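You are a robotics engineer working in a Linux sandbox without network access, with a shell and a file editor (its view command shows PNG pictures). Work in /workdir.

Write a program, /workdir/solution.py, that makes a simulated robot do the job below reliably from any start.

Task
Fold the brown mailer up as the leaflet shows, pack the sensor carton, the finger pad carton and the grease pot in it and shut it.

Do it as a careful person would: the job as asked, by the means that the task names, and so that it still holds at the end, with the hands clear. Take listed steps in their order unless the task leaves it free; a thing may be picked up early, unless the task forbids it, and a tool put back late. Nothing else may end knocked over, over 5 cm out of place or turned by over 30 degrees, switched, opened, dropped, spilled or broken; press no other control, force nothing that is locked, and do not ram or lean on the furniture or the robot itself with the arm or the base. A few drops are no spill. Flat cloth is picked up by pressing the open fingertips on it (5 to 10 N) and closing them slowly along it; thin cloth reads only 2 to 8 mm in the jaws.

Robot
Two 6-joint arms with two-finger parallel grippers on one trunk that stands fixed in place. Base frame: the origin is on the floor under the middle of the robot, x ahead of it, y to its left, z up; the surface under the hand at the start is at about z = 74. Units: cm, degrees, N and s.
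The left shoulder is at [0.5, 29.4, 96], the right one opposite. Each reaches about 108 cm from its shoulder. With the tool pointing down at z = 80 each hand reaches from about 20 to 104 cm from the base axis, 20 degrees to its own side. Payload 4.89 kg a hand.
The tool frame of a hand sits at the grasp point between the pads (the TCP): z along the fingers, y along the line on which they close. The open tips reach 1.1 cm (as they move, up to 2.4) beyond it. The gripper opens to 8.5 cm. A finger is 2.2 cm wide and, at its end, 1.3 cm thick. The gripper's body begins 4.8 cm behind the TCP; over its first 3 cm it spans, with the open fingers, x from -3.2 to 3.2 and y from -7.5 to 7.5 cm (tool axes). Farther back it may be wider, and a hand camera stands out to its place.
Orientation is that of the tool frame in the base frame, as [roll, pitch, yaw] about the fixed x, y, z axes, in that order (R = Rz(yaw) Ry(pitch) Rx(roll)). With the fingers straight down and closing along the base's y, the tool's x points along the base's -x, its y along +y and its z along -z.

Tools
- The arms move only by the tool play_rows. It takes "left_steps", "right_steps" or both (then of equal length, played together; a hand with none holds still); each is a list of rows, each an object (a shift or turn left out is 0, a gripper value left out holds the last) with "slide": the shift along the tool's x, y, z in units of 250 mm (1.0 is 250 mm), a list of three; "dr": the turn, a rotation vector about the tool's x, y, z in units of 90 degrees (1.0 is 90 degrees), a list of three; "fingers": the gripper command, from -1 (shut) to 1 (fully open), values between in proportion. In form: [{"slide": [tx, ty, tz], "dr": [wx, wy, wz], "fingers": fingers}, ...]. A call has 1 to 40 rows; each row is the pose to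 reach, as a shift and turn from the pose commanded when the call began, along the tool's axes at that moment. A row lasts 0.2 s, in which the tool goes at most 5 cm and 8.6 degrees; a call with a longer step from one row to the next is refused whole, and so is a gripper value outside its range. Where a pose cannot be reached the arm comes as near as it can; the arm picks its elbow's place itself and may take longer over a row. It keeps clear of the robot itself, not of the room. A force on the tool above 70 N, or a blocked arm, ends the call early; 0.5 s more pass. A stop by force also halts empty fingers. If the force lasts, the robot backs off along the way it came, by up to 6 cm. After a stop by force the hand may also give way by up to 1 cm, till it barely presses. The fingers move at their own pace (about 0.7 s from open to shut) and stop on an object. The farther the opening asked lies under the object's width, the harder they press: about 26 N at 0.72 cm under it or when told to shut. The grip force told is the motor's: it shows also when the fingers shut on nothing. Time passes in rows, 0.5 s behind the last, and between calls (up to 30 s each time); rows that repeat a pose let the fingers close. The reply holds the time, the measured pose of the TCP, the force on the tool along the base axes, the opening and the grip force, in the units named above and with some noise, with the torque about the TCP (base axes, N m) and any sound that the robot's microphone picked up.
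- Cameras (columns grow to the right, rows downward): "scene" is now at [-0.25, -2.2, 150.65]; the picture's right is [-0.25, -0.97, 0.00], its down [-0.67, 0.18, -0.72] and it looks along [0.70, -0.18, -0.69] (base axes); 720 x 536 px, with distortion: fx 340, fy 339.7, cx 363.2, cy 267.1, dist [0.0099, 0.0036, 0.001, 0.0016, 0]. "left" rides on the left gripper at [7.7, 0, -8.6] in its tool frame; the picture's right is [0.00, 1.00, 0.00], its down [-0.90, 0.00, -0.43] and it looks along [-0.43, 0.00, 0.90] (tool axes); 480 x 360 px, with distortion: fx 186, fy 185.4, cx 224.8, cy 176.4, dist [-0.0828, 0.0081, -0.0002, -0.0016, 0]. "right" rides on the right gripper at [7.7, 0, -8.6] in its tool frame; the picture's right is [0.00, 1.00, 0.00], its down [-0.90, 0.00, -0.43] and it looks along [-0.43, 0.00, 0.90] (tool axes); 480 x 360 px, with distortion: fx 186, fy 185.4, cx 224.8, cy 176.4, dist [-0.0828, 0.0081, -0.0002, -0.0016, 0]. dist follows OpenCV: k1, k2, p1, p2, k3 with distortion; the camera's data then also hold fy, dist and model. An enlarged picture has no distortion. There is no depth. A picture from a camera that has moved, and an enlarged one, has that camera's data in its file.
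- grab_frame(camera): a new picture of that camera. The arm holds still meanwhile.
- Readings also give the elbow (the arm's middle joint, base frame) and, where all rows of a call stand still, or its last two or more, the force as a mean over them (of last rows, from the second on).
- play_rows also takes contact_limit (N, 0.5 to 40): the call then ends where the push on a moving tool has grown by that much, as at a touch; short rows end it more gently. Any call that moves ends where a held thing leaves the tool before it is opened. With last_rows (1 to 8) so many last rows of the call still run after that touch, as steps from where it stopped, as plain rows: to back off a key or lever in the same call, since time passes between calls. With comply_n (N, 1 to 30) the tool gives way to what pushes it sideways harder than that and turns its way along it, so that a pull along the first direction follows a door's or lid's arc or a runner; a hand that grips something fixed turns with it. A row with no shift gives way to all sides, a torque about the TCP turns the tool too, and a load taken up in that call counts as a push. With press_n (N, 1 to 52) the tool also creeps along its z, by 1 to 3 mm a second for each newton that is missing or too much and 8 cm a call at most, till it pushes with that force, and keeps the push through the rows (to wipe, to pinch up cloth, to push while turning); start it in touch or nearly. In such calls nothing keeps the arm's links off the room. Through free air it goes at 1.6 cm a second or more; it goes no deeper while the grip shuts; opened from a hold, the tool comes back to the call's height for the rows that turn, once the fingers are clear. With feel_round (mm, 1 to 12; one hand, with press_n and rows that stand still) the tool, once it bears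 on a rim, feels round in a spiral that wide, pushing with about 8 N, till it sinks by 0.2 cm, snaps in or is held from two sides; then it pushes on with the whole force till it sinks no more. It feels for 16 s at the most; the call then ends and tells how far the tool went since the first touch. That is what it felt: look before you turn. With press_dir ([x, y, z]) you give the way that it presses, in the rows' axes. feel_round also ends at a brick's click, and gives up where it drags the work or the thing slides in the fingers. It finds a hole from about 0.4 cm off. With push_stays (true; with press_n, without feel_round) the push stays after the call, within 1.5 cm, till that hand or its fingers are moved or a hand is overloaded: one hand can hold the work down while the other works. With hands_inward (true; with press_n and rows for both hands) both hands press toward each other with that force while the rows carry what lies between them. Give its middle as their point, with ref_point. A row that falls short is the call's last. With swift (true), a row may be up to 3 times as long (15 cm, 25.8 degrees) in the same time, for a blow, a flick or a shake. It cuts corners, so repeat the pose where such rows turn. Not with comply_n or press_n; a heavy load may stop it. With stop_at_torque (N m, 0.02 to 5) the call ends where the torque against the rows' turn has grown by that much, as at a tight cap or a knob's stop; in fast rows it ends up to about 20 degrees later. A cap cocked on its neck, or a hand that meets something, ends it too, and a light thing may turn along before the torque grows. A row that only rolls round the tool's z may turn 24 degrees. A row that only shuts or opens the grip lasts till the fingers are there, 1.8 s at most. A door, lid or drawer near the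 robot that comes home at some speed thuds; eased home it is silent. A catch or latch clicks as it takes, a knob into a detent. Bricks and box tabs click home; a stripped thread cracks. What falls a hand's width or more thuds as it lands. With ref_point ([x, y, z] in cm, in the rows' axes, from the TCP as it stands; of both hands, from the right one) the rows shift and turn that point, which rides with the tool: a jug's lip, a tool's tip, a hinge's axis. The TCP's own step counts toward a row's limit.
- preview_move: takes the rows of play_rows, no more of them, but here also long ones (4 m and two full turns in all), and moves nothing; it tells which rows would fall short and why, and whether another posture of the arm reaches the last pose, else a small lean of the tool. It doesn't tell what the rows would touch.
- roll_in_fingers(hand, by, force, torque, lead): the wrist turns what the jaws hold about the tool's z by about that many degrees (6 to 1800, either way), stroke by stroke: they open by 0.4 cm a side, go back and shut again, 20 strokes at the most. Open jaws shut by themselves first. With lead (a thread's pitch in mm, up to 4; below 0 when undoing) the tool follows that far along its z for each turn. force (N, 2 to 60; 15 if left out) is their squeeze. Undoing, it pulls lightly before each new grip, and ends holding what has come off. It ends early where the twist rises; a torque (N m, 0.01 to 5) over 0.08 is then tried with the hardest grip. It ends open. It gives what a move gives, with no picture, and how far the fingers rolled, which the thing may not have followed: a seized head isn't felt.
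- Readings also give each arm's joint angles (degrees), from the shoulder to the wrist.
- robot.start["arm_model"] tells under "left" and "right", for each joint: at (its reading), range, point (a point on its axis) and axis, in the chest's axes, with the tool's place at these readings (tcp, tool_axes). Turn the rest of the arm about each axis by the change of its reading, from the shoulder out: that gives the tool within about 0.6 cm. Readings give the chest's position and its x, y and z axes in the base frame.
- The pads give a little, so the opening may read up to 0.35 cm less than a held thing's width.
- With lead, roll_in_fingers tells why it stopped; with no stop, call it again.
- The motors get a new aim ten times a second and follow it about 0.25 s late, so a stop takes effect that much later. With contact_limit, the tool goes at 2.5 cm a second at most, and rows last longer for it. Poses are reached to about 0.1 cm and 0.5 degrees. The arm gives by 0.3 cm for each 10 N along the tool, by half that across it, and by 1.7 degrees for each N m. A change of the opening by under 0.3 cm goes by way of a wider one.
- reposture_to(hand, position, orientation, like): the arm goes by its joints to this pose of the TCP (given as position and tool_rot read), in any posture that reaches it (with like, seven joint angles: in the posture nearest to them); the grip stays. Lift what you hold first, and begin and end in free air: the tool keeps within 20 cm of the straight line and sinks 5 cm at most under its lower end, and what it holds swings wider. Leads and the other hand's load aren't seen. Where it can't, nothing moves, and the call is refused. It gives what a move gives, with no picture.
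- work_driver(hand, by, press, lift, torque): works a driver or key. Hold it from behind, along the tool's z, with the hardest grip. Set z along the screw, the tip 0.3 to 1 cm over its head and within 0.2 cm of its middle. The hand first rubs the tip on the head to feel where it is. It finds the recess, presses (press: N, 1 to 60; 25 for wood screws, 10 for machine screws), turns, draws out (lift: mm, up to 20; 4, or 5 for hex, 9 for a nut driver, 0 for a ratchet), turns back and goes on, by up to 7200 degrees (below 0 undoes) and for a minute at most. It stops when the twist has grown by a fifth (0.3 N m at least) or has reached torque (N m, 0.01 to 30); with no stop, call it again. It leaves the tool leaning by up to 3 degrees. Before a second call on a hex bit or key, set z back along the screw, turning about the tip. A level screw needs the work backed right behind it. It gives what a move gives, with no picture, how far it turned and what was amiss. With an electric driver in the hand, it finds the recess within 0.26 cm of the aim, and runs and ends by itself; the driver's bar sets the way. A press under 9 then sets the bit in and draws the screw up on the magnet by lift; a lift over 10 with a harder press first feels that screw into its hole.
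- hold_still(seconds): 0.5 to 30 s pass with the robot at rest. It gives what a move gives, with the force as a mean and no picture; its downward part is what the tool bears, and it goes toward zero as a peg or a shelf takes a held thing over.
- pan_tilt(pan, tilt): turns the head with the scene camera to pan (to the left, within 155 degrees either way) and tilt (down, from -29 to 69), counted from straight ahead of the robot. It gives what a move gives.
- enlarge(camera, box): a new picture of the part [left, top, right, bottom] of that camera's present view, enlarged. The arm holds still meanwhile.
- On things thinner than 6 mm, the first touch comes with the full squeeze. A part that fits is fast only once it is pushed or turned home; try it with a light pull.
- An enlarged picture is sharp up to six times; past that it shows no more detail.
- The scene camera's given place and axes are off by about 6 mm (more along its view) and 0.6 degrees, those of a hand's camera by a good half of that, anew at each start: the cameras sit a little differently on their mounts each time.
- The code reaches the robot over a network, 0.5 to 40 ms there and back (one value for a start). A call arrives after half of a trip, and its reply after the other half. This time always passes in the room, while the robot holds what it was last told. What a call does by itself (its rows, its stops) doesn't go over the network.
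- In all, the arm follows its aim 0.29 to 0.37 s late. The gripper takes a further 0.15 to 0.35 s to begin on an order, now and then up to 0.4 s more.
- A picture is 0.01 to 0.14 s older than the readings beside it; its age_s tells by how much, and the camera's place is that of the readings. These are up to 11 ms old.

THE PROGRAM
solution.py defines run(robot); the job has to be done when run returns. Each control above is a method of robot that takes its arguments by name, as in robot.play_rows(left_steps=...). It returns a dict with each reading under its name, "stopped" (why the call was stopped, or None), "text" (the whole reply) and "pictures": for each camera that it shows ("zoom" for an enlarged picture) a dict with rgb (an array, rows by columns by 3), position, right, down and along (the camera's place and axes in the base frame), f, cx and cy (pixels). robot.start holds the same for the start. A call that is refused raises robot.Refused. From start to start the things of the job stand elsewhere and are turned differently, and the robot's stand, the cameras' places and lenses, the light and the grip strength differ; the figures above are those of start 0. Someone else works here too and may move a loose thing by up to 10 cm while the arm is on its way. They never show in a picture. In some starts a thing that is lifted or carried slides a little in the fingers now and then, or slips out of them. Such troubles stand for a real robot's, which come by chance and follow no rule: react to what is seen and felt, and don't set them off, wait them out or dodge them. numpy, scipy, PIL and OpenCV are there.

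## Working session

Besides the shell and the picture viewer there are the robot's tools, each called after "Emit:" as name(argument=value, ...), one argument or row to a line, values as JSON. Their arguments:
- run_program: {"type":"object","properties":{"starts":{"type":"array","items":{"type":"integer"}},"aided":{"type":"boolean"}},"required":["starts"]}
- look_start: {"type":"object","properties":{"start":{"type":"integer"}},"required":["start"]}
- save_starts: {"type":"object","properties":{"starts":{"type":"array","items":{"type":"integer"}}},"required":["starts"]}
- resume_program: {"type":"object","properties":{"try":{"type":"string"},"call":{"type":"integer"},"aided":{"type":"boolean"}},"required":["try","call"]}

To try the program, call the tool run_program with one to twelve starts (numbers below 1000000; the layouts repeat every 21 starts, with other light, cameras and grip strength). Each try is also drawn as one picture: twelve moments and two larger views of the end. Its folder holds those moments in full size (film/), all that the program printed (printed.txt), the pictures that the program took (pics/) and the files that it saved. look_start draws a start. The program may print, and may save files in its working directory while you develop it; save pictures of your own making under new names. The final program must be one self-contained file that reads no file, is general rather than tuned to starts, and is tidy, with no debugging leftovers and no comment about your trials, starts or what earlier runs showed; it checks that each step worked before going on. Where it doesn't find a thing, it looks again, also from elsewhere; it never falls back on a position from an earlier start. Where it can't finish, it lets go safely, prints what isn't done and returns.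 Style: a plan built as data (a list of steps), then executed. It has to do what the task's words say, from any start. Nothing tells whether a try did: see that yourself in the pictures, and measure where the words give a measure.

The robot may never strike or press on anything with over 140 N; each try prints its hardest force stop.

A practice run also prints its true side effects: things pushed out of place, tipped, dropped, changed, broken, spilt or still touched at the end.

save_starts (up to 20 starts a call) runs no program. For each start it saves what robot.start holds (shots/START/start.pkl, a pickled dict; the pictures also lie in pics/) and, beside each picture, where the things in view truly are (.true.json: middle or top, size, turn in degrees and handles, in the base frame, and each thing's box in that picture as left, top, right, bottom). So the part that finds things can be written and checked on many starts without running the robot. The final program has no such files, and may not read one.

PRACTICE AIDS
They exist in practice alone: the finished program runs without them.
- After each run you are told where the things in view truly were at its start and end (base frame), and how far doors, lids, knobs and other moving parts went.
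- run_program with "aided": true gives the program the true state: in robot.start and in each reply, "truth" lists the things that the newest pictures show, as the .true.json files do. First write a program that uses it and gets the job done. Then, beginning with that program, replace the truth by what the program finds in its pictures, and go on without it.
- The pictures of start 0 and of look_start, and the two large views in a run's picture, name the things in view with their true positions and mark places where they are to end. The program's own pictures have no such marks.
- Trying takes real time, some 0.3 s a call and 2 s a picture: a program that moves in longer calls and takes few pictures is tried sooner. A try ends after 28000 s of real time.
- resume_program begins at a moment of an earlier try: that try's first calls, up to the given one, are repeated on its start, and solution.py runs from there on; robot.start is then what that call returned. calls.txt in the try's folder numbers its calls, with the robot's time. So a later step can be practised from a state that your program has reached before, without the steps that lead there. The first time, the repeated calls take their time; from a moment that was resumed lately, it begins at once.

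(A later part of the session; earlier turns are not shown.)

Emit:
run_program(
  starts=[260,261,262,263,264,265,266,267,268,269,270,271],
  aided=true,
)

```text
start 260: the program ran to its end; ended at 1184 s after 466 calls; force stops 0; side effects: none; picture: runs/058_start260/film.png
truly, at the start (base frame, cm): brown mailer middle [72.0, -1.6, 74.1], turned -114.0 degrees; sensor carton middle [91.4, -0.9, 75.3], turned 163.0 degrees; brown mailer inside top [72.4, -1.7, 74.2], turned -114.0 degrees; finger pad carton middle [97.3, 21.5, 75.0], turned -96.0 degrees; grease pot middle [44.4, -16.5, 75.2], turned -28.0 degrees; brown mailer right inner wall middle [64.9, -17.3, 74.1], turned to -0.0 degrees (shut 90.0, open 0.0); brown mailer right wall top middle [66.0, -14.8, 74.1], turned to -0.0 degrees (shut 90.0, open 0.0); brown mailer right back ear middle [74.3, -14.7, 74.1], turned to 0.0 degrees (shut 90.0, open 0.0); brown mailer right outer wall middle [67.2, -12.2, 74.1], turned to -0.0 degrees (shut 90.0, open 0.0); brown mailer right lid wing middle [81.9, -17.2, 74.1], turned to 0.0 degrees (shut 90.0, open 0.0); brown mailer right front ear middle [60.6, -8.5, 74.1], turned to -0.0 degrees (shut 90.0, open 0.0); mailer leaflet middle [99.3, -30.9, 87.3], turned -139.0 degrees; brown mailer left front ear middle [69.7, 11.6, 74.1], turned to -0.0 degrees (shut 90.0, open 0.0); brown mailer back wall middle [79.0, -4.7, 74.1], turned to -0.0 degrees (shut 90.0, open 0.0); brown mailer lid middle [85.9, -7.9, 74.1], turned to -0.0 degrees (shut 90.0, open 0.0); brown mailer front wall middle [65.0, 1.6, 74.1], turned to -0.0 degrees (shut 90.0, open 0.0)
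truly, at the end (base frame, cm): brown mailer middle [61.2, -13.2, 74.1], turned -104.0 degrees; shallow arm cover middle [66.5, 66.5, 76.3], turned -135.0 degrees; brown mailer right wall top middle [59.0, -21.8, 79.3], turned to 88.7 degrees (shut 90.0, open 0.0); brown mailer right lid wing middle [58.9, -21.2, 77.7], turned to 88.7 degrees (shut 90.0, open 0.0); brown mailer right front ear middle [56.0, -21.1, 76.7], turned to 89.4 degrees (shut 90.0, open 0.0); brown mailer right outer wall middle [58.9, -22.1, 76.7], turned to 89.5 degrees (shut 90.0, open 0.0); brown mailer right inner wall middle [59.1, -21.6, 76.8], turned to 90.5 degrees (shut 90.0, open 0.0); masking tape middle [74.5, -62.7, 75.2], turned -135.0 degrees
truly, parts that move: brown mailer right inner wall turns from 90 (shut) to 0 (open) degrees: -0 at the start, -39 to 105.2 on the way, 90.5 at the end; brown mailer right wall top turns from 90 (shut) to 0 (open) degrees: -0 at the start, -0 to 100 on the way, 88.7 at the end; brown mailer right back ear turns from 90 (shut) to 0 (open) degrees: 0 at the start, -43.7 to 153.6 on the way, 89.5 at the end; brown mailer right outer wall turns from 90 (shut) to 0 (open) degrees: -0 at the start, -0.2 to 90.4 on the way, 89.5 at the end; brown mailer right lid wing turns from 90 (shut) to 0 (open) degrees: 0 at the start, 0 to 144.8 on the way, 88.7 at the end; brown mailer right front ear turns from 90 (shut) to 0 (open) degrees: -0 at the start, -51.6 to 163.2 on the way, 89.4 at the end; brown mailer left front ear turns from 90 (shut) to 0 (open) degrees: -0 at the start, -51.6 to 158.9 on the way, 89.4 at the end; brown mailer back wall turns from 90 (shut) to 0 (open) degrees: -0 at the start, -0 to 163.1 on the way, 91.5 at the end
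The mailer is folded, packed and shut.

start 261: the program ran to its end; ended at 1129 s after 466 calls; force stops 0; side effects: none; picture: runs/058_start261/film.png
truly, at the start (base frame, cm): brown mailer middle [73.3, -17.4, 74.1], turned 21.0 degrees; sensor carton middle [86.5, 16.4, 75.1], turned 131.0 degrees; brown mailer inside top [73.2, -17.0, 74.2], turned 21.0 degrees; finger pad carton middle [94.0, 11.0, 75.0], turned -41.0 degrees; grease pot middle [58.9, -35.7, 75.2], turned 52.0 degrees; brown mailer left front ear middle [65.8, -28.4, 74.1], turned to -0.0 degrees (shut 90.0, open 0.0); brown mailer left inner wall middle [57.2, -23.7, 74.1], turned to -0.0 degrees (shut 90.0, open 0.0); brown mailer left wall top middle [59.8, -22.7, 74.1], turned to -0.0 degrees (shut 90.0, open 0.0); brown mailer left outer wall middle [62.4, -21.6, 74.1], turned to -0.0 degrees (shut 90.0, open 0.0); brown mailer front wall middle [76.1, -24.5, 74.1], turned to 0.0 degrees (shut 90.0, open 0.0); brown mailer left back ear middle [60.3, -14.4, 74.1], turned to 0.0 degrees (shut 90.0, open 0.0); brown mailer tuck flap middle [65.1, 3.6, 74.1], turned to -0.0 degrees (shut 90.0, open 0.0); brown mailer back wall middle [70.5, -10.2, 74.1], turned to -0.0 degrees (shut 90.0, open 0.0); brown mailer left lid wing middle [58.2, -6.7, 74.1], turned to 0.0 degrees (shut 90.0, open 0.0); brown mailer right front ear middle [86.3, -20.4, 74.1], turned to -0.0 degrees (shut 90.0, open 0.0); brown mailer right lid wing middle [77.2, 0.7, 74.1], turned to 0.0 degrees (shut 90.0, open 0.0)
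truly, at the end (base frame, cm): brown mailer middle [58.7, -20.1, 74.1], turned -103.0 degrees; brown mailer right wall top middle [56.7, -28.8, 79.3], turned to 89.2 degrees (shut 90.0, open 0.0); brown mailer right outer wall middle [56.7, -29.0, 76.7], turned to 89.5 degrees (shut 90.0, open 0.0); brown mailer right lid wing middle [56.8, -28.2, 77.2], turned to 88.8 degrees (shut 90.0, open 0.0); brown mailer right inner wall middle [56.8, -28.5, 76.8], turned to 90.0 degrees (shut 90.0, open 0.0); shallow arm cover middle [70.0, 62.9, 76.3], turned -135.0 degrees; brown mailer lid middle [58.7, -20.1, 79.1], turned to 90.7 degrees (shut 90.0, open 0.0); brown mailer front wall middle [53.7, -19.0, 76.7], turned to 89.0 degrees (shut 90.0, open 0.0); brown mailer tuck flap middle [53.9, -19.0, 76.6], turned to 88.9 degrees (shut 90.0, open 0.0); brown mailer back wall middle [63.6, -21.3, 76.7], turned to 91.5 degrees (shut 90.0, open 0.0)
truly, parts that move: brown mailer left front ear turns from 90 (shut) to 0 (open) degrees: -0 at the start, -66.8 to 160.4 on the way, 89.4 at the end; brown mailer left inner wall turns from 90 (shut) to 0 (open) degrees: -0 at the start, -48 to 104.5 on the way, 87.3 at the end; brown mailer left wall top turns from 90 (shut) to 0 (open) degrees: -0 at the start, -0 to 106.7 on the way, 91.9 at the end; brown mailer left outer wall turns from 90 (shut) to 0 (open) degrees: -0 at the start, -0.3 to 90.4 on the way, 89.5 at the end; brown mailer front wall turns from 90 (shut) to 0 (open) degrees: 0 at the start, 0 to 159.6 on the way, 89 at the end; brown mailer left back ear turns from 90 (shut) to 0 (open) degrees: 0 at the start, -72.3 to 150.4 on the way, 89.5 at the end; brown mailer tuck flap turns from 90 (shut) to 0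 (open) degrees: -0 at the start, -2.6 to 139.5 on the way, 88.9 at the end; brown mailer back wall turns from 90 (shut) to 0 (open) degrees: -0 at the start, -0 to 161.2 on the way, 91.5 at the end
The mailer is folded, packed and shut.

start 262: the program ran to its end; ended at 1107 s after 447 calls; force stops 0; side effects: none; picture: runs/058_start262/film.png
truly, at the start (base frame, cm): brown mailer middle [66.2, -15.5, 74.1], turned -122.0 degrees; sensor carton middle [94.8, -1.0, 75.1], turned -81.0 degrees; brown mailer inside top [66.5, -15.7, 74.2], turned -122.0 degrees; finger pad carton middle [87.6, 19.1, 75.0], turned 163.0 degrees; grease pot middle [69.8, -39.6, 75.2], turned -21.0 degrees; brown mailer right back ear middle [66.7, -28.9, 74.1], turned to 0.0 degrees (shut 90.0, open 0.0); brown mailer right inner wall middle [57.0, -30.2, 74.1], turned to -0.0 degrees (shut 90.0, open 0.0); brown mailer right wall top middle [58.5, -27.8, 74.1], turned to -0.0 degrees (shut 90.0, open 0.0); brown mailer right outer wall middle [60.0, -25.4, 74.1], turned to -0.0 degrees (shut 90.0, open 0.0); brown mailer right lid wing middle [73.9, -32.3, 74.1], turned to 0.0 degrees (shut 90.0, open 0.0); brown mailer right front ear middle [53.9, -20.9, 74.1], turned to -0.0 degrees (shut 90.0, open 0.0); brown mailer back wall middle [72.7, -19.6, 74.1], turned to -0.0 degrees (shut 90.0, open 0.0); brown mailer lid middle [79.1, -23.6, 74.1], turned to -0.0 degrees (shut 90.0, open 0.0); brown mailer tuck flap middle [85.3, -27.5, 74.1], turned to -0.0 degrees (shut 90.0, open 0.0); brown mailer front wall middle [59.7, -11.4, 74.1], turned to 0.0 degrees (shut 90.0, open 0.0); mailer leaflet middle [94.4, -38.8, 87.3], turned -129.0 degrees
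truly, at the end (base frame, cm): brown mailer middle [60.4, -20.5, 74.1], turned -100.0 degrees; brown mailer right wall top middle [58.8, -29.2, 79.3], turned to 90.6 degrees (shut 90.0, open 0.0); shallow arm cover middle [66.5, 59.4, 76.3], turned -135.0 degrees; brown mailer right outer wall middle [58.8, -29.4, 76.7], turned to 89.5 degrees (shut 90.0, open 0.0); brown mailer right lid wing middle [58.7, -28.5, 77.4], turned to 92.2 degrees (shut 90.0, open 0.0); brown mailer right inner wall middle [58.9, -28.9, 76.8], turned to 88.6 degrees (shut 90.0, open 0.0); brown mailer lid middle [60.3, -20.4, 79.3], turned to 88.1 degrees (shut 90.0, open 0.0); brown mailer tuck flap middle [55.5, -19.6, 77.1], turned to 91.4 degrees (shut 90.0, open 0.0); brown mailer front wall middle [55.3, -19.6, 76.7], turned to 89.0 degrees (shut 90.0, open 0.0); brown mailer back wall middle [65.3, -21.3, 76.7], turned to 91.5 degrees (shut 90.0, open 0.0); masking tape middle [74.5, -69.8, 75.2], turned -135.0 degrees
truly, parts that move: brown mailer right back ear turns from 90 (shut) to 0 (open) degrees: 0 at the start, -37.9 to 150.4 on the way, 89.5 at the end; brown mailer right inner wall turns from 90 (shut) to 0 (open) degrees: -0 at the start, -55.1 to 91 on the way, 88.6 at the end; brown mailer right wall top turns from 90 (shut) to 0 (open) degrees: -0 at the start, -0 to 119.4 on the way, 90.6 at the end; brown mailer right outer wall turns from 90 (shut) to 0 (open) degrees: -0 at the start, -0.3 to 89.5 on the way, 89.5 at the end; brown mailer right lid wing turns from 90 (shut) to 0 (open) degrees: 0 at the start, 0 to 155.4 on the way, 92.2 at the end; brown mailer right front ear turns from 90 (shut) to 0 (open) degrees: -0 at the start, -58.7 to 156 on the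 way, 89.4 at the end; brown mailer back wall turns from 90 (shut) to 0 (open) degrees: -0 at the start, -0 to 160.2 on the way, 91.5 at the end; brown mailer lid turns from 90 (shut) to 0 (open) degrees: -0 at the start, -72.1 to 88.3 on the way, 88.1 at the end
The mailer is folded, packed and shut.

start 263: the program ran to its end; ended at 1205 s after 471 calls; force stops 0; side effects: none; picture: runs/058_start263/film.png
truly, at the start (base frame, cm): brown mailer middle [60.6, 52.3, 74.1], turned 95.0 degrees; sensor carton middle [54.8, 79.3, 75.1], turned 178.0 degrees; brown mailer inside top [60.2, 52.2, 74.2], turned 95.0 degrees; finger pad carton middle [44.1, 76.5, 75.0], turned -173.0 degrees; grease pot middle [56.7, 16.7, 75.2], turned 169.0 degrees; brown mailer right lid wing middle [44.4, 61.2, 74.1], turned to 0.0 degrees (shut 90.0, open 0.0); brown mailer right back ear middle [52.3, 62.7, 74.1], turned to 0.0 degrees (shut 90.0, open 0.0); brown mailer tuck flap middle [38.2, 50.5, 74.1], turned to -0.0 degrees (shut 90.0, open 0.0); brown mailer right inner wall middle [59.3, 69.5, 74.1], turned to -0.0 degrees (shut 90.0, open 0.0); brown mailer right wall top middle [59.5, 66.7, 74.1], turned to -0.0 degrees (shut 90.0, open 0.0); brown mailer lid middle [45.4, 51.0, 74.1], turned to -0.0 degrees (shut 90.0, open 0.0); brown mailer right outer wall middle [59.7, 63.9, 74.1], turned to -0.0 degrees (shut 90.0, open 0.0); brown mailer back wall middle [53.0, 51.6, 74.1], turned to -0.0 degrees (shut 90.0, open 0.0)
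truly, at the end (base frame, cm): brown mailer middle [46.1, 26.9, 74.1], turned -77.0 degrees; sensor carton middle [47.7, 21.8, 75.3], turned 103.0 degrees; brown mailer inside top [46.5, 27.0, 74.2], turned -77.0 degrees; grease pot middle [46.4, 27.2, 75.4], turned -151.0 degrees; brown mailer left wall top middle [44.1, 35.5, 79.3], turned to 90.8 degrees (shut 90.0, open 0.0); brown mailer left lid wing middle [44.2, 34.9, 77.2], turned to 90.9 degrees (shut 90.0, open 0.0); brown mailer left outer wall middle [44.1, 35.8, 76.7], turned to 89.5 degrees (shut 90.0, open 0.0); brown mailer left inner wall middle [44.2, 35.3, 76.8], turned to 88.4 degrees (shut 90.0, open 0.0); brown mailer left front ear middle [41.2, 34.9, 76.6], turned to 89.4 degrees (shut 90.0, open 0.0); brown mailer lid middle [46.1, 26.9, 79.1], turned to 90.8 degrees (shut 90.0, open 0.0); brown mailer back wall middle [51.0, 28.0, 76.7], turned to 91.5 degrees (shut 90.0, open 0.0); brown mailer tuck flap middle [41.3, 25.8, 76.6], turned to 88.7 degrees (shut 90.0, open 0.0); brown mailer front wall middle [41.1, 25.7, 76.7], turned to 88.8 degrees (shut 90.0, open 0.0); brown mailer right wall top middle [48.1, 18.2, 79.3], turned to 88.9 degrees (shut 90.0, open 0.0); brown mailer right lid wing middle [47.9, 18.8, 77.2], turned to 88.8 degrees (shut 90.0, open 0.0); brown mailer right inner wall middle [48.0, 18.5, 76.8], turned to 90.3 degrees (shut 90.0, open 0.0)
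truly, parts that move: brown mailer right lid wing turns from 90 (shut) to 0 (open) degrees: 0 at the start, 0 to 143.1 on the way, 88.8 at the end; brown mailer right back ear turns from 90 (shut) to 0 (open) degrees: 0 at the start, -64.1 to 153.4 on the way, 89.5 at the end; brown mailer tuck flap turns from 90 (shut) to 0 (open) degrees: -0 at the start, -61.1 to 140.1 on the way, 88.7 at the end; brown mailer right inner wall turns from 90 (shut) to 0 (open) degrees: -0 at the start, -27.5 to 103.6 on the way, 90.3 at the end; brown mailer right wall top turns from 90 (shut) to 0 (open) degrees: -0 at the start, -0 to 94.9 on the way, 88.9 at the end; brown mailer lid turns from 90 (shut) to 0 (open) degrees: -0 at the start, -68.7 to 109.3 on the way, 90.8 at the end; brown mailer right outer wall turns from 90 (shut) to 0 (open) degrees: -0 at the start, -0.2 to 90.1 on the way, 89.5 at the end; brown mailer back wall turns from 90 (shut) to 0 (open) degrees: -0 at the start, -0 to 158.8 on the way, 91.5 at the end
Trying to raise the back wall: the back wall is not seen where it should stand.
The mailer is folded, packed and shut.

start 264: the program ran to its end; ended at 1123 s after 461 calls; force stops 1, the hardest at 70 N; side effects: none; picture: runs/058_start264/film.png
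truly, at the start (base frame, cm): brown mailer middle [64.6, 37.9, 74.1], turned -114.0 degrees; sensor carton middle [54.9, 72.5, 75.1], turned 137.0 degrees; brown mailer inside top [65.0, 37.7, 74.2], turned -114.0 degrees; finger pad carton middle [81.7, 70.7, 75.0], turned -57.0 degrees; grease pot middle [69.2, 6.8, 75.2], turned -130.0 degrees; brown mailer right inner wall middle [57.5, 22.1, 74.1], turned to -0.0 degrees (shut 90.0, open 0.0); brown mailer right wall top middle [58.6, 24.7, 74.1], turned to -0.0 degrees (shut 90.0, open 0.0); brown mailer right outer wall middle [59.8, 27.2, 74.1], turned to -0.0 degrees (shut 90.0, open 0.0); brown mailer right back ear middle [66.9, 24.7, 74.1], turned to 0.0 degrees (shut 90.0, open 0.0); brown mailer right lid wing middle [74.5, 22.3, 74.1], turned to 0.0 degrees (shut 90.0, open 0.0); brown mailer right front ear middle [53.2, 30.9, 74.1], turned to -0.0 degrees (shut 90.0, open 0.0); brown mailer front wall middle [57.6, 41.1, 74.1], turned to 0.0 degrees (shut 90.0, open 0.0); brown mailer left front ear middle [62.3, 51.1, 74.1], turned to -0.0 degrees (shut 90.0, open 0.0); brown mailer back wall middle [71.6, 34.7, 74.1], turned to -0.0 degrees (shut 90.0, open 0.0); brown mailer lid middle [78.5, 31.6, 74.1], turned to -0.0 degrees (shut 90.0, open 0.0)
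truly, at the end (base frame, cm): brown mailer middle [61.7, 25.3, 74.1], turned -75.0 degrees; brown mailer left wall top middle [59.5, 33.9, 79.3], turned to 93.4 degrees (shut 90.0, open 0.0); brown mailer left outer wall middle [59.4, 34.1, 76.7], turned to 89.5 degrees (shut 90.0, open 0.0); brown mailer left lid wing middle [59.5, 33.3, 77.2], turned to 88.8 degrees (shut 90.0, open 0.0); brown mailer left inner wall middle [59.5, 33.6, 76.7], turned to 85.8 degrees (shut 90.0, open 0.0); brown mailer lid middle [61.7, 25.3, 79.1], turned to 90.7 degrees (shut 90.0, open 0.0); brown mailer front wall middle [56.8, 24.0, 76.7], turned to 89.0 degrees (shut 90.0, open 0.0); brown mailer tuck flap middle [56.9, 24.0, 76.6], turned to 88.8 degrees (shut 90.0, open 0.0); brown mailer back wall middle [66.6, 26.6, 76.7], turned to 91.5 degrees (shut 90.0, open 0.0); brown mailer right wall top middle [64.0, 16.7, 79.3], turned to 88.2 degrees (shut 90.0, open 0.0)
truly, parts that move: brown mailer right inner wall turns from 90 (shut) to 0 (open) degrees: -0 at the start, -49.3 to 106.6 on the way, 91 at the end; brown mailer right wall top turns from 90 (shut) to 0 (open) degrees: -0 at the start, -0 to 103.6 on the way, 88.2 at the end; brown mailer right outer wall turns from 90 (shut) to 0 (open) degrees: -0 at the start, -0.3 to 90.6 on the way, 89.5 at the end; brown mailer right back ear turns from 90 (shut) to 0 (open) degrees: 0 at the start, -72.2 to 154.5 on the way, 89.5 at the end; brown mailer right lid wing turns from 90 (shut) to 0 (open) degrees: 0 at the start, 0 to 148.3 on the way, 88.8 at the end; brown mailer right front ear turns from 90 (shut) to 0 (open) degrees: -0 at the start, -53.1 to 157.9 on the way, 89.4 at the end; brown mailer front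 wall turns from 90 (shut) to 0 (open) degrees: 0 at the start, 0 to 155.8 on the way, 89 at the end; brown mailer left front ear turns from 90 (shut) to 0 (open) degrees: -0 at the start, -53.1 to 154.1 on the way, 89.4 at the end
Trying to lock the left side wall: stopped in row 6 (right hand): the force on the tool passed its limit at 70 N (the readings are from after the stop); the commanded pose is now the measured one.
The mailer is folded, packed and shut.

start 265: the program ran to its end; ended at 1224 s after 487 calls; force stops 0; side effects: none; picture: runs/058_start265/film.png
truly, at the start (base frame, cm): brown mailer middle [77.7, -16.5, 74.1], turned 70.0 degrees; sensor carton middle [84.3, 7.9, 75.1], turned -88.0 degrees; brown mailer inside top [77.4, -16.4, 74.2], turned 70.0 degrees; finger pad carton middle [96.0, 10.7, 75.0], turned 144.0 degrees; grease pot middle [51.8, -25.1, 75.2], turned -15.0 degrees; brown mailer left inner wall middle [71.9, -32.8, 74.1], turned to -0.0 degrees (shut 90.0, open 0.0); brown mailer left wall top middle [72.8, -30.2, 74.1], turned to -0.0 degrees (shut 90.0, open 0.0); brown mailer right lid wing middle [66.7, -1.7, 74.1], turned to 0.0 degrees (shut 90.0, open 0.0); brown mailer left back ear middle [66.9, -24.3, 74.1], turned to 0.0 degrees (shut 90.0, open 0.0); brown mailer left outer wall middle [73.8, -27.5, 74.1], turned to -0.0 degrees (shut 90.0, open 0.0); brown mailer left lid wing middle [59.8, -20.8, 74.1], turned to 0.0 degrees (shut 90.0, open 0.0); brown mailer right back ear middle [74.4, -3.5, 74.1], turned to 0.0 degrees (shut 90.0, open 0.0); brown mailer right inner wall middle [83.6, -0.2, 74.1], turned to 0.0 degrees (shut 90.0, open 0.0); brown mailer right wall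 top middle [82.7, -2.8, 74.1], turned to -0.0 degrees (shut 90.0, open 0.0); brown mailer left front ear middle [81.1, -29.4, 74.1], turned to -0.0 degrees (shut 90.0, open 0.0); brown mailer right outer wall middle [81.7, -5.5, 74.1], turned to -0.0 degrees (shut 90.0, open 0.0)
truly, at the end (base frame, cm): brown mailer middle [59.6, -21.2, 74.1], turned -101.0 degrees; brown mailer right wall top middle [57.8, -29.9, 79.3], turned to 93.3 degrees (shut 90.0, open 0.0); brown mailer right front ear middle [54.9, -29.3, 76.7], turned to 89.5 degrees (shut 90.0, open 0.0); brown mailer right outer wall middle [57.8, -30.2, 76.7], turned to 89.5 degrees (shut 90.0, open 0.0); brown mailer right lid wing middle [57.8, -29.3, 77.3], turned to 89.7 degrees (shut 90.0, open 0.0); brown mailer right inner wall middle [57.9, -29.7, 76.7], turned to 85.9 degrees (shut 90.0, open 0.0); shallow arm cover middle [70.0, 62.9, 76.3], turned -135.0 degrees; brown mailer lid middle [59.6, -21.2, 79.3], turned to 88.9 degrees (shut 90.0, open 0.0); brown mailer tuck flap middle [54.7, -20.3, 76.9], turned to 90.4 degrees (shut 90.0, open 0.0); brown mailer front wall middle [54.4, -20.2, 76.7], turned to 86.9 degrees (shut 90.0, open 0.0); brown mailer back wall middle [64.5, -22.2, 76.7], turned to 91.5 degrees (shut 90.0, open 0.0)
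truly, parts that move: brown mailer left inner wall turns from 90 (shut) to 0 (open) degrees: -0 at the start, -59.1 to 105.4 on the way, 87.9 at the end; brown mailer left wall top turns from 90 (shut) to 0 (open) degrees: -0 at the start, -0.1 to 119.6 on the way, 91.3 at the end; brown mailer right lid wing turns from 90 (shut) to 0 (open) degrees: 0 at the start, 0 to 151.5 on the way, 89.7 at the end; brown mailer left back ear turns from 90 (shut) to 0 (open) degrees: 0 at the start, -73.5 to 145.3 on the way, 89.5 at the end; brown mailer left outer wall turns from 90 (shut) to 0 (open) degrees: -0 at the start, -0.3 to 90.4 on the way, 89.5 at the end; brown mailer left lid wing turns from 90 (shut) to 0 (open) degrees: 0 at the start, 0 to 145.6 on the way, 88.7 at the end; brown mailer right back ear turns from 90 (shut) to 0 (open) degrees: 0 at the start, -41.2 to 153 on the way, 89.5 at the end; brown mailer right inner wall turns from 90 (shut) to 0 (open) degrees: 0 at the start, -40.3 to 106.2 on the way, 85.9 at the end
The sensor carton has slipped from the fingers.
The mailer is folded, packed and shut.

start 266: the program ran to its end; ended at 1104 s after 440 calls; force stops 0; side effects: none; picture: runs/058_start266/film.png
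truly, at the start (base frame, cm): brown mailer middle [50.6, 44.7, 74.1], turned -107.0 degrees; sensor carton middle [64.1, 62.1, 75.1], turned 71.0 degrees; brown mailer inside top [50.9, 44.6, 74.2], turned -107.0 degrees; finger pad carton middle [40.8, 73.7, 75.0], turned 44.0 degrees; grease pot middle [60.9, 19.1, 75.2], turned 0.0 degrees; brown mailer front wall middle [43.2, 47.0, 74.1], turned to 0.0 degrees (shut 90.0, open 0.0); brown mailer left front ear middle [46.6, 57.5, 74.1], turned to -0.0 degrees (shut 90.0, open 0.0); brown mailer right inner wall middle [45.5, 28.2, 74.1], turned to -0.0 degrees (shut 90.0, open 0.0); brown mailer right front ear middle [40.1, 36.4, 74.1], turned to -0.0 degrees (shut 90.0, open 0.0); brown mailer right wall top middle [46.3, 30.8, 74.1], turned to -0.0 degrees (shut 90.0, open 0.0); brown mailer left outer wall middle [54.0, 55.9, 74.1], turned to 0.0 degrees (shut 90.0, open 0.0); brown mailer left wall top middle [54.8, 58.6, 74.1], turned to -0.0 degrees (shut 90.0, open 0.0); brown mailer right back ear middle [54.5, 32.0, 74.1], turned to 0.0 degrees (shut 90.0, open 0.0); brown mailer right outer wall middle [47.1, 33.5, 74.1], turned to -0.0 degrees (shut 90.0, open 0.0); brown mailer left inner wall middle [55.6, 61.3, 74.1], turned to -0.0 degrees (shut 90.0, open 0.0); brown mailer right lid wing middle [62.4, 30.5, 74.1], turned to 0.0 degrees (shut 90.0, open 0.0)
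truly, at the end (base frame, cm): brown mailer middle [46.6, 29.7, 74.1], turned -71.0 degrees; brown mailer left wall top middle [43.7, 38.1, 79.3], turned to 94.6 degrees (shut 90.0, open 0.0); brown mailer left lid wing middle [43.8, 37.5, 77.2], turned to 88.8 degrees (shut 90.0, open 0.0); brown mailer left outer wall middle [43.6, 38.3, 76.7], turned to 89.5 degrees (shut 90.0, open 0.0); brown mailer left inner wall middle [43.8, 37.8, 76.7], turned to 84.6 degrees (shut 90.0, open 0.0); brown mailer lid middle [46.5, 29.7, 79.1], turned to 90.7 degrees (shut 90.0, open 0.0); brown mailer back wall middle [51.3, 31.3, 76.7], turned to 91.5 degrees (shut 90.0, open 0.0); brown mailer tuck flap middle [41.9, 28.1, 76.6], turned to 88.8 degrees (shut 90.0, open 0.0); brown mailer front wall middle [41.7, 28.0, 76.7], turned to 89.0 degrees (shut 90.0, open 0.0); brown mailer right wall top middle [49.5, 21.3, 79.3], turned to 89.4 degrees (shut 90.0, open 0.0); brown mailer right lid wing middle [49.2, 21.8, 77.2], turned to 88.8 degrees (shut 90.0, open 0.0); brown mailer right inner wall middle [49.4, 21.6, 76.8], turned to 89.8 degrees (shut 90.0, open 0.0); brown mailer right outer wall middle [49.5, 21.1, 76.7], turned to 89.5 degrees (shut 90.0, open 0.0); brown mailer right front ear middle [46.7, 20.4, 76.6], turned to 89.4 degrees (shut 90.0, open 0.0); mailer leaflet middle [84.5, 36.3, 87.3], turned -99.0 degrees
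truly, parts that move: brown mailer front wall turns from 90 (shut) to 0 (open) degrees: 0 at the start, 0 to 160.9 on the way, 89 at the end; brown mailer left front ear turns from 90 (shut) to 0 (open) degrees: -0 at the start, -71.4 to 156.7 on the way, 89.4 at the end; brown mailer right inner wall turns from 90 (shut) to 0 (open) degrees: -0 at the start, -42.5 to 104.5 on the way, 89.8 at the end; brown mailer right front ear turns from 90 (shut) to 0 (open) degrees: -0 at the start, -71.4 to 157.9 on the way, 89.4 at the end; brown mailer right wall top turns from 90 (shut) to 0 (open) degrees: -0 at the start, -0 to 108.6 on the way, 89.4 at the end; brown mailer left outer wall turns from 90 (shut) to 0 (open) degrees: 0 at the start, -0.3 to 89.9 on the way, 89.5 at the end; brown mailer left wall top turns from 90 (shut) to 0 (open) degrees: -0 at the start, -0 to 101.9 on the way, 94.6 at the end; brown mailer right back ear turns from 90 (shut) to 0 (open) degrees: 0 at the start, -76.4 to 156.8 on the way, 89.5 at the end
The mailer is folded, packed and shut.

start 267: the program ran to its end; ended at 1213 s after 480 calls; force stops 0; side effects: none; picture: runs/058_start267/film.png
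truly, at the start (base frame, cm): brown mailer middle [82.4, -3.2, 74.1], turned 74.0 degrees; sensor carton middle [99.5, 22.4, 75.1], turned 119.0 degrees; brown mailer inside top [82.0, -3.1, 74.2], turned 74.0 degrees; finger pad carton middle [106.9, 17.7, 75.0], turned 13.0 degrees; grease pot middle [58.2, -19.6, 75.2], turned -6.0 degrees; brown mailer right lid wing middle [70.3, 10.8, 74.1], turned to 0.0 degrees (shut 90.0, open 0.0); brown mailer tuck flap middle [60.7, 3.0, 74.1], turned to -0.0 degrees (shut 90.0, open 0.0); brown mailer left lid wing middle [64.7, -8.7, 74.1], turned to 0.0 degrees (shut 90.0, open 0.0); brown mailer left back ear middle [72.1, -11.8, 74.1], turned to 0.0 degrees (shut 90.0, open 0.0); brown mailer lid middle [67.7, 1.0, 74.1], turned to -0.0 degrees (shut 90.0, open 0.0); brown mailer right back ear middle [78.2, 9.5, 74.1], turned to 0.0 degrees (shut 90.0, open 0.0); brown mailer left inner wall middle [77.6, -19.8, 74.1], turned to -0.0 degrees (shut 90.0, open 0.0); brown mailer left wall top middle [78.4, -17.2, 74.1], turned to -0.0 degrees (shut 90.0, open 0.0); brown mailer left outer wall middle [79.2, -14.5, 74.1], turned to -0.0 degrees (shut 90.0, open 0.0); brown mailer back wall middle [75.0, -1.1, 74.1], turned to -0.0 degrees (shut 90.0, open 0.0); brown mailer right inner wall middle [87.1, 13.4, 74.1], turned to 0.0 degrees (shut 90.0, open 0.0)
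truly, at the end (base frame, cm): brown mailer middle [60.6, -17.4, 74.1], turned -102.0 degrees; brown mailer right wall top middle [58.7, -26.0, 79.3], turned to 90.0 degrees (shut 90.0, open 0.0); brown mailer right outer wall middle [58.7, -26.3, 76.7], turned to 89.5 degrees (shut 90.0, open 0.0); brown mailer right lid wing middle [58.8, -25.4, 77.2], turned to 91.5 degrees (shut 90.0, open 0.0); brown mailer right inner wall middle [58.8, -25.8, 76.8], turned to 89.2 degrees (shut 90.0, open 0.0); brown mailer lid middle [60.6, -17.4, 79.1], turned to 90.6 degrees (shut 90.0, open 0.0); brown mailer front wall middle [55.6, -16.3, 76.7], turned to 88.8 degrees (shut 90.0, open 0.0); brown mailer tuck flap middle [55.8, -16.3, 76.6], turned to 88.9 degrees (shut 90.0, open 0.0)
truly, parts that move: brown mailer right lid wing turns from 90 (shut) to 0 (open) degrees: 0 at the start, 0 to 154.6 on the way, 91.5 at the end; brown mailer tuck flap turns from 90 (shut) to 0 (open) degrees: -0 at the start, -1.5 to 137.7 on the way, 88.9 at the end; brown mailer left lid wing turns from 90 (shut) to 0 (open) degrees: 0 at the start, 0 to 147.5 on the way, 88.8 at the end; brown mailer left back ear turns from 90 (shut) to 0 (open) degrees: 0 at the start, -72.6 to 155.3 on the way, 89.5 at the end; brown mailer lid turns from 90 (shut) to 0 (open) degrees: -0 at the start, -73 to 90.9 on the way, 90.6 at the end; brown mailer right back ear turns from 90 (shut) to 0 (open) degrees: 0 at the start, -40.6 to 151.3 on the way, 89.5 at the end; brown mailer left inner wall turns from 90 (shut) to 0 (open) degrees: -0 at the start, -67.2 to 106.7 on the way, 89.8 at the end; brown mailer left wall top turns from 90 (shut) to 0 (open) degrees: -0 at the start, -0 to 123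 on the way, 89.4 at the end
The mailer is folded, packed and shut.

start 268: the program ran to its end; ended at 1231 s after 501 calls; force stops 0; side effects: none; picture: runs/058_start268/film.png
truly, at the start (base frame, cm): brown mailer middle [78.5, -18.4, 74.1], turned 18.0 degrees; sensor carton middle [105.7, 16.0, 75.1], turned 149.0 degrees; brown mailer inside top [78.4, -18.1, 74.2], turned 18.0 degrees; finger pad carton middle [89.1, 15.7, 75.0], turned -123.0 degrees; grease pot middle [57.1, -17.7, 75.2], turned -55.0 degrees; brown mailer left inner wall middle [62.1, -23.9, 74.1], turned to -0.0 degrees (shut 90.0, open 0.0); brown mailer left wall top middle [64.7, -23.0, 74.1], turned to -0.0 degrees (shut 90.0, open 0.0); brown mailer left front ear middle [70.4, -29.1, 74.1], turned to -0.0 degrees (shut 90.0, open 0.0); brown mailer left outer wall middle [67.4, -22.1, 74.1], turned to -0.0 degrees (shut 90.0, open 0.0); brown mailer tuck flap middle [71.4, 3.0, 74.1], turned to -0.0 degrees (shut 90.0, open 0.0); brown mailer left back ear middle [65.6, -14.8, 74.1], turned to 0.0 degrees (shut 90.0, open 0.0); brown mailer front wall middle [80.9, -25.7, 74.1], turned to 0.0 degrees (shut 90.0, open 0.0); brown mailer left lid wing middle [64.0, -7.0, 74.1], turned to 0.0 degrees (shut 90.0, open 0.0); brown mailer back wall middle [76.1, -11.1, 74.1], turned to -0.0 degrees (shut 90.0, open 0.0); brown mailer lid middle [73.7, -3.9, 74.1], turned to -0.0 degrees (shut 90.0, open 0.0); brown mailer right lid wing middle [83.3, -0.6, 74.1], turned to 0.0 degrees (shut 90.0, open 0.0)
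truly, at the end (base frame, cm): brown mailer middle [63.6, -13.9, 74.1], turned -102.0 degrees; brown mailer right wall top middle [61.7, -22.6, 79.3], turned to 89.4 degrees (shut 90.0, open 0.0); brown mailer right outer wall middle [61.7, -22.8, 76.7], turned to 89.5 degrees (shut 90.0, open 0.0); brown mailer right lid wing middle [61.7, -22.0, 77.2], turned to 88.8 degrees (shut 90.0, open 0.0); brown mailer right inner wall middle [61.8, -22.3, 76.8], turned to 89.8 degrees (shut 90.0, open 0.0); shallow arm cover middle [73.5, 66.5, 76.3], turned -135.0 degrees
truly, parts that move: brown mailer left inner wall turns from 90 (shut) to 0 (open) degrees: -0 at the start, -38.1 to 107.6 on the way, 89.9 at the end; brown mailer left wall top turns from 90 (shut) to 0 (open) degrees: -0 at the start, -0 to 96.1 on the way, 89.3 at the end; brown mailer left front ear turns from 90 (shut) to 0 (open) degrees: -0 at the start, -58.1 to 160.3 on the way, 89.4 at the end; brown mailer left outer wall turns from 90 (shut) to 0 (open) degrees: -0 at the start, -0.3 to 90.5 on the way, 89.5 at the end; brown mailer tuck flap turns from 90 (shut) to 0 (open) degrees: -0 at the start, -3.7 to 138.1 on the way, 89.1 at the end; brown mailer left back ear turns from 90 (shut) to 0 (open) degrees: 0 at the start, -74.9 to 153.7 on the way, 89.5 at the end; brown mailer front wall turns from 90 (shut) to 0 (open) degrees: 0 at the start, 0 to 157.2 on the way, 89 at the end; brown mailer left lid wing turns from 90 (shut) to 0 (open) degrees: 0 at the start, 0 to 150.4 on the way, 88.9 at the end
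The mailer is folded, packed and shut.

start 269: the program ran to its end; ended at 1138 s after 446 calls; force stops 0; side effects: none; picture: runs/058_start269/film.png
truly, at the start (base frame, cm): brown mailer middle [49.6, 45.9, 74.1], turned 27.0 degrees; sensor carton middle [47.1, 81.9, 75.1], turned -106.0 degrees; brown mailer inside top [49.5, 46.3, 74.2], turned 27.0 degrees; finger pad carton middle [60.7, 73.9, 75.0], turned 139.0 degrees; grease pot middle [40.0, 24.4, 75.2], turned -58.0 degrees; brown mailer tuck flap middle [39.5, 66.1, 74.1], turned to -0.0 degrees (shut 90.0, open 0.0); brown mailer left front ear middle [43.2, 34.2, 74.1], turned to -0.0 degrees (shut 90.0, open 0.0); brown mailer front wall middle [53.1, 39.1, 74.1], turned to 0.0 degrees (shut 90.0, open 0.0); brown mailer lid middle [42.8, 59.6, 74.1], turned to -0.0 degrees (shut 90.0, open 0.0); brown mailer left lid wing middle [33.6, 55.1, 74.1], turned to 0.0 degrees (shut 90.0, open 0.0); brown mailer right lid wing middle [51.8, 64.3, 74.1], turned to 0.0 degrees (shut 90.0, open 0.0); brown mailer left outer wall middle [39.2, 40.7, 74.1], turned to -0.0 degrees (shut 90.0, open 0.0); brown mailer left wall top middle [36.7, 39.4, 74.1], turned to -0.0 degrees (shut 90.0, open 0.0); brown mailer left inner wall middle [34.2, 38.1, 74.1], turned to -0.0 degrees (shut 90.0, open 0.0); brown mailer right front ear middle [62.9, 44.2, 74.1], turned to -0.0 degrees (shut 90.0, open 0.0); masking tape middle [92.0, 18.3, 75.2], turned -90.0 degrees
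truly, at the end (base frame, cm): brown mailer middle [48.1, 27.0, 74.1], turned -72.0 degrees; sensor carton middle [50.2, 22.1, 75.3], turned -73.0 degrees; brown mailer inside top [48.5, 27.2, 74.2], turned -72.0 degrees; grease pot middle [48.3, 27.3, 75.4], turned -11.0 degrees; brown mailer left wall top middle [45.3, 35.5, 79.3], turned to 91.9 degrees (shut 90.0, open 0.0); brown mailer left lid wing middle [45.4, 34.9, 77.2], turned to 88.8 degrees (shut 90.0, open 0.0); brown mailer left outer wall middle [45.3, 35.7, 76.7], turned to 89.5 degrees (shut 90.0, open 0.0); brown mailer left inner wall middle [45.4, 35.2, 76.8], turned to 87.3 degrees (shut 90.0, open 0.0); brown mailer left front ear middle [42.5, 34.5, 76.6], turned to 89.4 degrees (shut 90.0, open 0.0); brown mailer lid middle [48.1, 27.0, 79.1], turned to 90.4 degrees (shut 90.0, open 0.0); brown mailer back wall middle [52.9, 28.6, 76.7], turned to 91.5 degrees (shut 90.0, open 0.0); brown mailer tuck flap middle [43.4, 25.5, 76.7], turned to 89.1 degrees (shut 90.0, open 0.0); brown mailer front wall middle [43.1, 25.4, 76.7], turned to 87.4 degrees (shut 90.0, open 0.0); brown mailer right wall top middle [50.8, 18.6, 79.3], turned to 92.1 degrees (shut 90.0, open 0.0); brown mailer right lid wing middle [50.5, 19.1, 77.2], turned to 88.8 degrees (shut 90.0, open 0.0); brown mailer right inner wall middle [50.7, 18.9, 76.8], turned to 87.1 degrees (shut 90.0, open 0.0)
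truly, parts that move: brown mailer tuck flap turns from 90 (shut) to 0 (open) degrees: -0 at the start, -3.3 to 139.3 on the way, 89.1 at the end; brown mailer left front ear turns from 90 (shut) to 0 (open) degrees: -0 at the start, -57.8 to 153.4 on the way, 89.4 at the end; brown mailer front wall turns from 90 (shut) to 0 (open) degrees: 0 at the start, 0 to 157.1 on the way, 87.4 at the end; brown mailer lid turns from 90 (shut) to 0 (open) degrees: -0 at the start, -73.2 to 90.7 on the way, 90.4 at the end; brown mailer left lid wing turns from 90 (shut) to 0 (open) degrees: 0 at the start, 0 to 148.2 on the way, 88.8 at the end; brown mailer right lid wing turns from 90 (shut) to 0 (open) degrees: 0 at the start, 0 to 147.9 on the way, 88.8 at the end; brown mailer left outer wall turns from 90 (shut) to 0 (open) degrees: -0 at the start, -0.3 to 90 on the way, 89.5 at the end; brown mailer left wall top turns from 90 (shut) to 0 (open) degrees: -0 at the start, -0 to 105.5 on the way, 91.9 at the end
The mailer is folded, packed and shut.

start 270: the program ran to its end; ended at 1206 s after 496 calls; force stops 1, the hardest at 70 N; side effects: none; picture: runs/058_start270/film.png
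truly, at the start (base frame, cm): brown mailer middle [83.6, -2.5, 74.1], turned 146.0 degrees; sensor carton middle [93.1, 19.0, 75.1], turned -34.0 degrees; brown mailer inside top [83.3, -2.8, 74.2], turned 146.0 degrees; finger pad carton middle [103.2, 8.5, 75.0], turned 62.0 degrees; grease pot middle [68.8, -31.4, 75.2], turned -62.0 degrees; brown mailer tuck flap middle [71.0, -21.2, 74.1], turned to -0.0 degrees (shut 90.0, open 0.0); brown mailer right inner wall middle [69.2, 7.1, 74.1], turned to -0.0 degrees (shut 90.0, open 0.0); brown mailer right wall top middle [71.5, 5.6, 74.1], turned to -0.0 degrees (shut 90.0, open 0.0); brown mailer right lid wing middle [66.5, -9.6, 74.1], turned to 0.0 degrees (shut 90.0, open 0.0); brown mailer lid middle [75.0, -15.2, 74.1], turned to -0.0 degrees (shut 90.0, open 0.0); brown mailer right outer wall middle [73.9, 4.0, 74.1], turned to -0.0 degrees (shut 90.0, open 0.0); brown mailer right back ear middle [70.2, -2.6, 74.1], turned to 0.0 degrees (shut 90.0, open 0.0); brown mailer right front ear middle [78.6, 9.9, 74.1], turned to -0.0 degrees (shut 90.0, open 0.0); brown mailer left lid wing middle [83.4, -21.0, 74.1], turned to 0.0 degrees (shut 90.0, open 0.0); brown mailer back wall middle [79.3, -8.9, 74.1], turned to -0.0 degrees (shut 90.0, open 0.0); brown mailer left back ear middle [88.5, -14.9, 74.1], turned to 0.0 degrees (shut 90.0, open 0.0)
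truly, at the end (base frame, cm): brown mailer middle [64.7, -23.0, 74.1], turned -99.0 degrees; brown mailer right wall top middle [63.4, -31.8, 79.3], turned to 89.2 degrees (shut 90.0, open 0.0); brown mailer right outer wall middle [63.3, -32.0, 76.7], turned to 89.5 degrees (shut 90.0, open 0.0); brown mailer right lid wing middle [63.4, -31.2, 77.2], turned to 88.8 degrees (shut 90.0, open 0.0); brown mailer right inner wall middle [63.4, -31.5, 76.8], turned to 90.0 degrees (shut 90.0, open 0.0); brown mailer lid middle [64.7, -23.0, 79.1], turned to 90.6 degrees (shut 90.0, open 0.0); brown mailer front wall middle [59.6, -22.3, 76.7], turned to 89.0 degrees (shut 90.0, open 0.0); brown mailer tuck flap middle [59.8, -22.3, 76.6], turned to 89.0 degrees (shut 90.0, open 0.0); shallow arm cover middle [77.1, 62.9, 76.3], turned -135.0 degrees; brown mailer back wall middle [69.7, -23.8, 76.7], turned to 91.5 degrees (shut 90.0, open 0.0)
truly, parts that move: brown mailer tuck flap turns from 90 (shut) to 0 (open) degrees: -0 at the start, -2.3 to 138.3 on the way, 89 at the end; brown mailer right inner wall turns from 90 (shut) to 0 (open) degrees: -0 at the start, -46.1 to 106 on the way, 90 at the end; brown mailer right wall top turns from 90 (shut) to 0 (open) degrees: -0 at the start, -0.2 to 109.5 on the way, 89.2 at the end; brown mailer right lid wing turns from 90 (shut) to 0 (open) degrees: 0 at the start, 0 to 144.2 on the way, 88.8 at the end; brown mailer lid turns from 90 (shut) to 0 (open) degrees: -0 at the start, -72.9 to 90.9 on the way, 90.6 at the end; brown mailer right outer wall turns from 90 (shut) to 0 (open) degrees: -0 at the start, -0.3 to 90.1 on the way, 89.5 at the end; brown mailer right back ear turns from 90 (shut) to 0 (open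) degrees: 0 at the start, -41.1 to 149.8 on the way, 89.5 at the end; brown mailer right front ear turns from 90 (shut) to 0 (open) degrees: -0 at the start, -65.8 to 151.2 on the way, 89.4 at the end
Trying to raise the front wall: stopped in row 20 (left hand): the force on the tool passed its limit at 70 N (the readings are from after the stop); the commanded pose is now the measured one.
The mailer is folded, packed and shut.

start 271: the program ran to its end; ended at 1142 s after 465 calls; force stops 0; side effects: none; picture: runs/058_start271/film.png
truly, at the start (base frame, cm): brown mailer middle [71.7, -23.9, 74.1], turned 14.0 degrees; sensor carton middle [81.5, 5.7, 75.1], turned -17.0 degrees; brown mailer inside top [71.6, -23.5, 74.2], turned 14.0 degrees; finger pad carton middle [100.4, 8.3, 75.0], turned -123.0 degrees; grease pot middle [50.5, -30.8, 75.2], turned -150.0 degrees; brown mailer left front ear middle [62.8, -33.8, 74.1], turned to -0.0 degrees (shut 90.0, open 0.0); brown mailer left outer wall middle [60.4, -26.7, 74.1], turned to -0.0 degrees (shut 90.0, open 0.0); brown mailer left wall top middle [57.6, -27.3, 74.1], turned to -0.0 degrees (shut 90.0, open 0.0); brown mailer front wall middle [73.5, -31.4, 74.1], turned to 0.0 degrees (shut 90.0, open 0.0); brown mailer left inner wall middle [54.9, -28.0, 74.1], turned to -0.0 degrees (shut 90.0, open 0.0); brown mailer left back ear middle [59.2, -19.2, 74.1], turned to 0.0 degrees (shut 90.0, open 0.0); brown mailer back wall middle [69.9, -16.4, 74.1], turned to -0.0 degrees (shut 90.0, open 0.0); brown mailer tuck flap middle [66.4, -2.0, 74.1], turned to -0.0 degrees (shut 90.0, open 0.0); brown mailer right front ear middle [84.2, -28.7, 74.1], turned to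 -0.0 degrees (shut 90.0, open 0.0); brown mailer right outer wall middle [83.1, -21.2, 74.1], turned to -0.0 degrees (shut 90.0, open 0.0); brown mailer left lid wing middle [58.2, -11.3, 74.1], turned to 0.0 degrees (shut 90.0, open 0.0)
truly, at the end (base frame, cm): brown mailer middle [59.9, -20.7, 74.1], turned -102.0 degrees; brown mailer right wall top middle [58.1, -29.4, 79.3], turned to 89.5 degrees (shut 90.0, open 0.0); brown mailer right outer wall middle [58.0, -29.6, 76.7], turned to 89.5 degrees (shut 90.0, open 0.0); brown mailer right lid wing middle [58.0, -28.8, 77.3], turned to 88.8 degrees (shut 90.0, open 0.0); brown mailer right inner wall middle [58.1, -29.1, 76.8], turned to 89.7 degrees (shut 90.0, open 0.0); brown mailer lid middle [59.9, -20.7, 79.2], turned to 89.3 degrees (shut 90.0, open 0.0); brown mailer tuck flap middle [55.1, -19.7, 76.9], turned to 90.2 degrees (shut 90.0, open 0.0); brown mailer front wall middle [54.9, -19.6, 76.7], turned to 88.5 degrees (shut 90.0, open 0.0); shallow arm cover middle [73.5, 66.5, 76.3], turned -135.0 degrees; brown mailer back wall middle [64.8, -21.7, 76.7], turned to 91.5 degrees (shut 90.0, open 0.0)
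truly, parts that move: brown mailer left front ear turns from 90 (shut) to 0 (open) degrees: -0 at the start, -46.9 to 161.5 on the way, 89.4 at the end; brown mailer left outer wall turns from 90 (shut) to 0 (open) degrees: -0 at the start, -0.3 to 90.5 on the way, 89.5 at the end; brown mailer left wall top turns from 90 (shut) to 0 (open) degrees: -0 at the start, -0 to 104.9 on the way, 88.9 at the end; brown mailer front wall turns from 90 (shut) to 0 (open) degrees: 0 at the start, 0 to 154.3 on the way, 88.5 at the end; brown mailer left inner wall turns from 90 (shut) to 0 (open) degrees: -0 at the start, -43.2 to 105.7 on the way, 90.3 at the end; brown mailer left back ear turns from 90 (shut) to 0 (open) degrees: 0 at the start, -73.4 to 149.4 on the way, 89.5 at the end; brown mailer back wall turns from 90 (shut) to 0 (open) degrees: -0 at the start, -0 to 161.6 on the way, 91.5 at the end; brown mailer tuck flap turns from 90 (shut) to 0 (open) degrees: -0 at the start, -2.9 to 138.8 on the way, 90.2 at the end
The mailer is folded, packed and shut.
```

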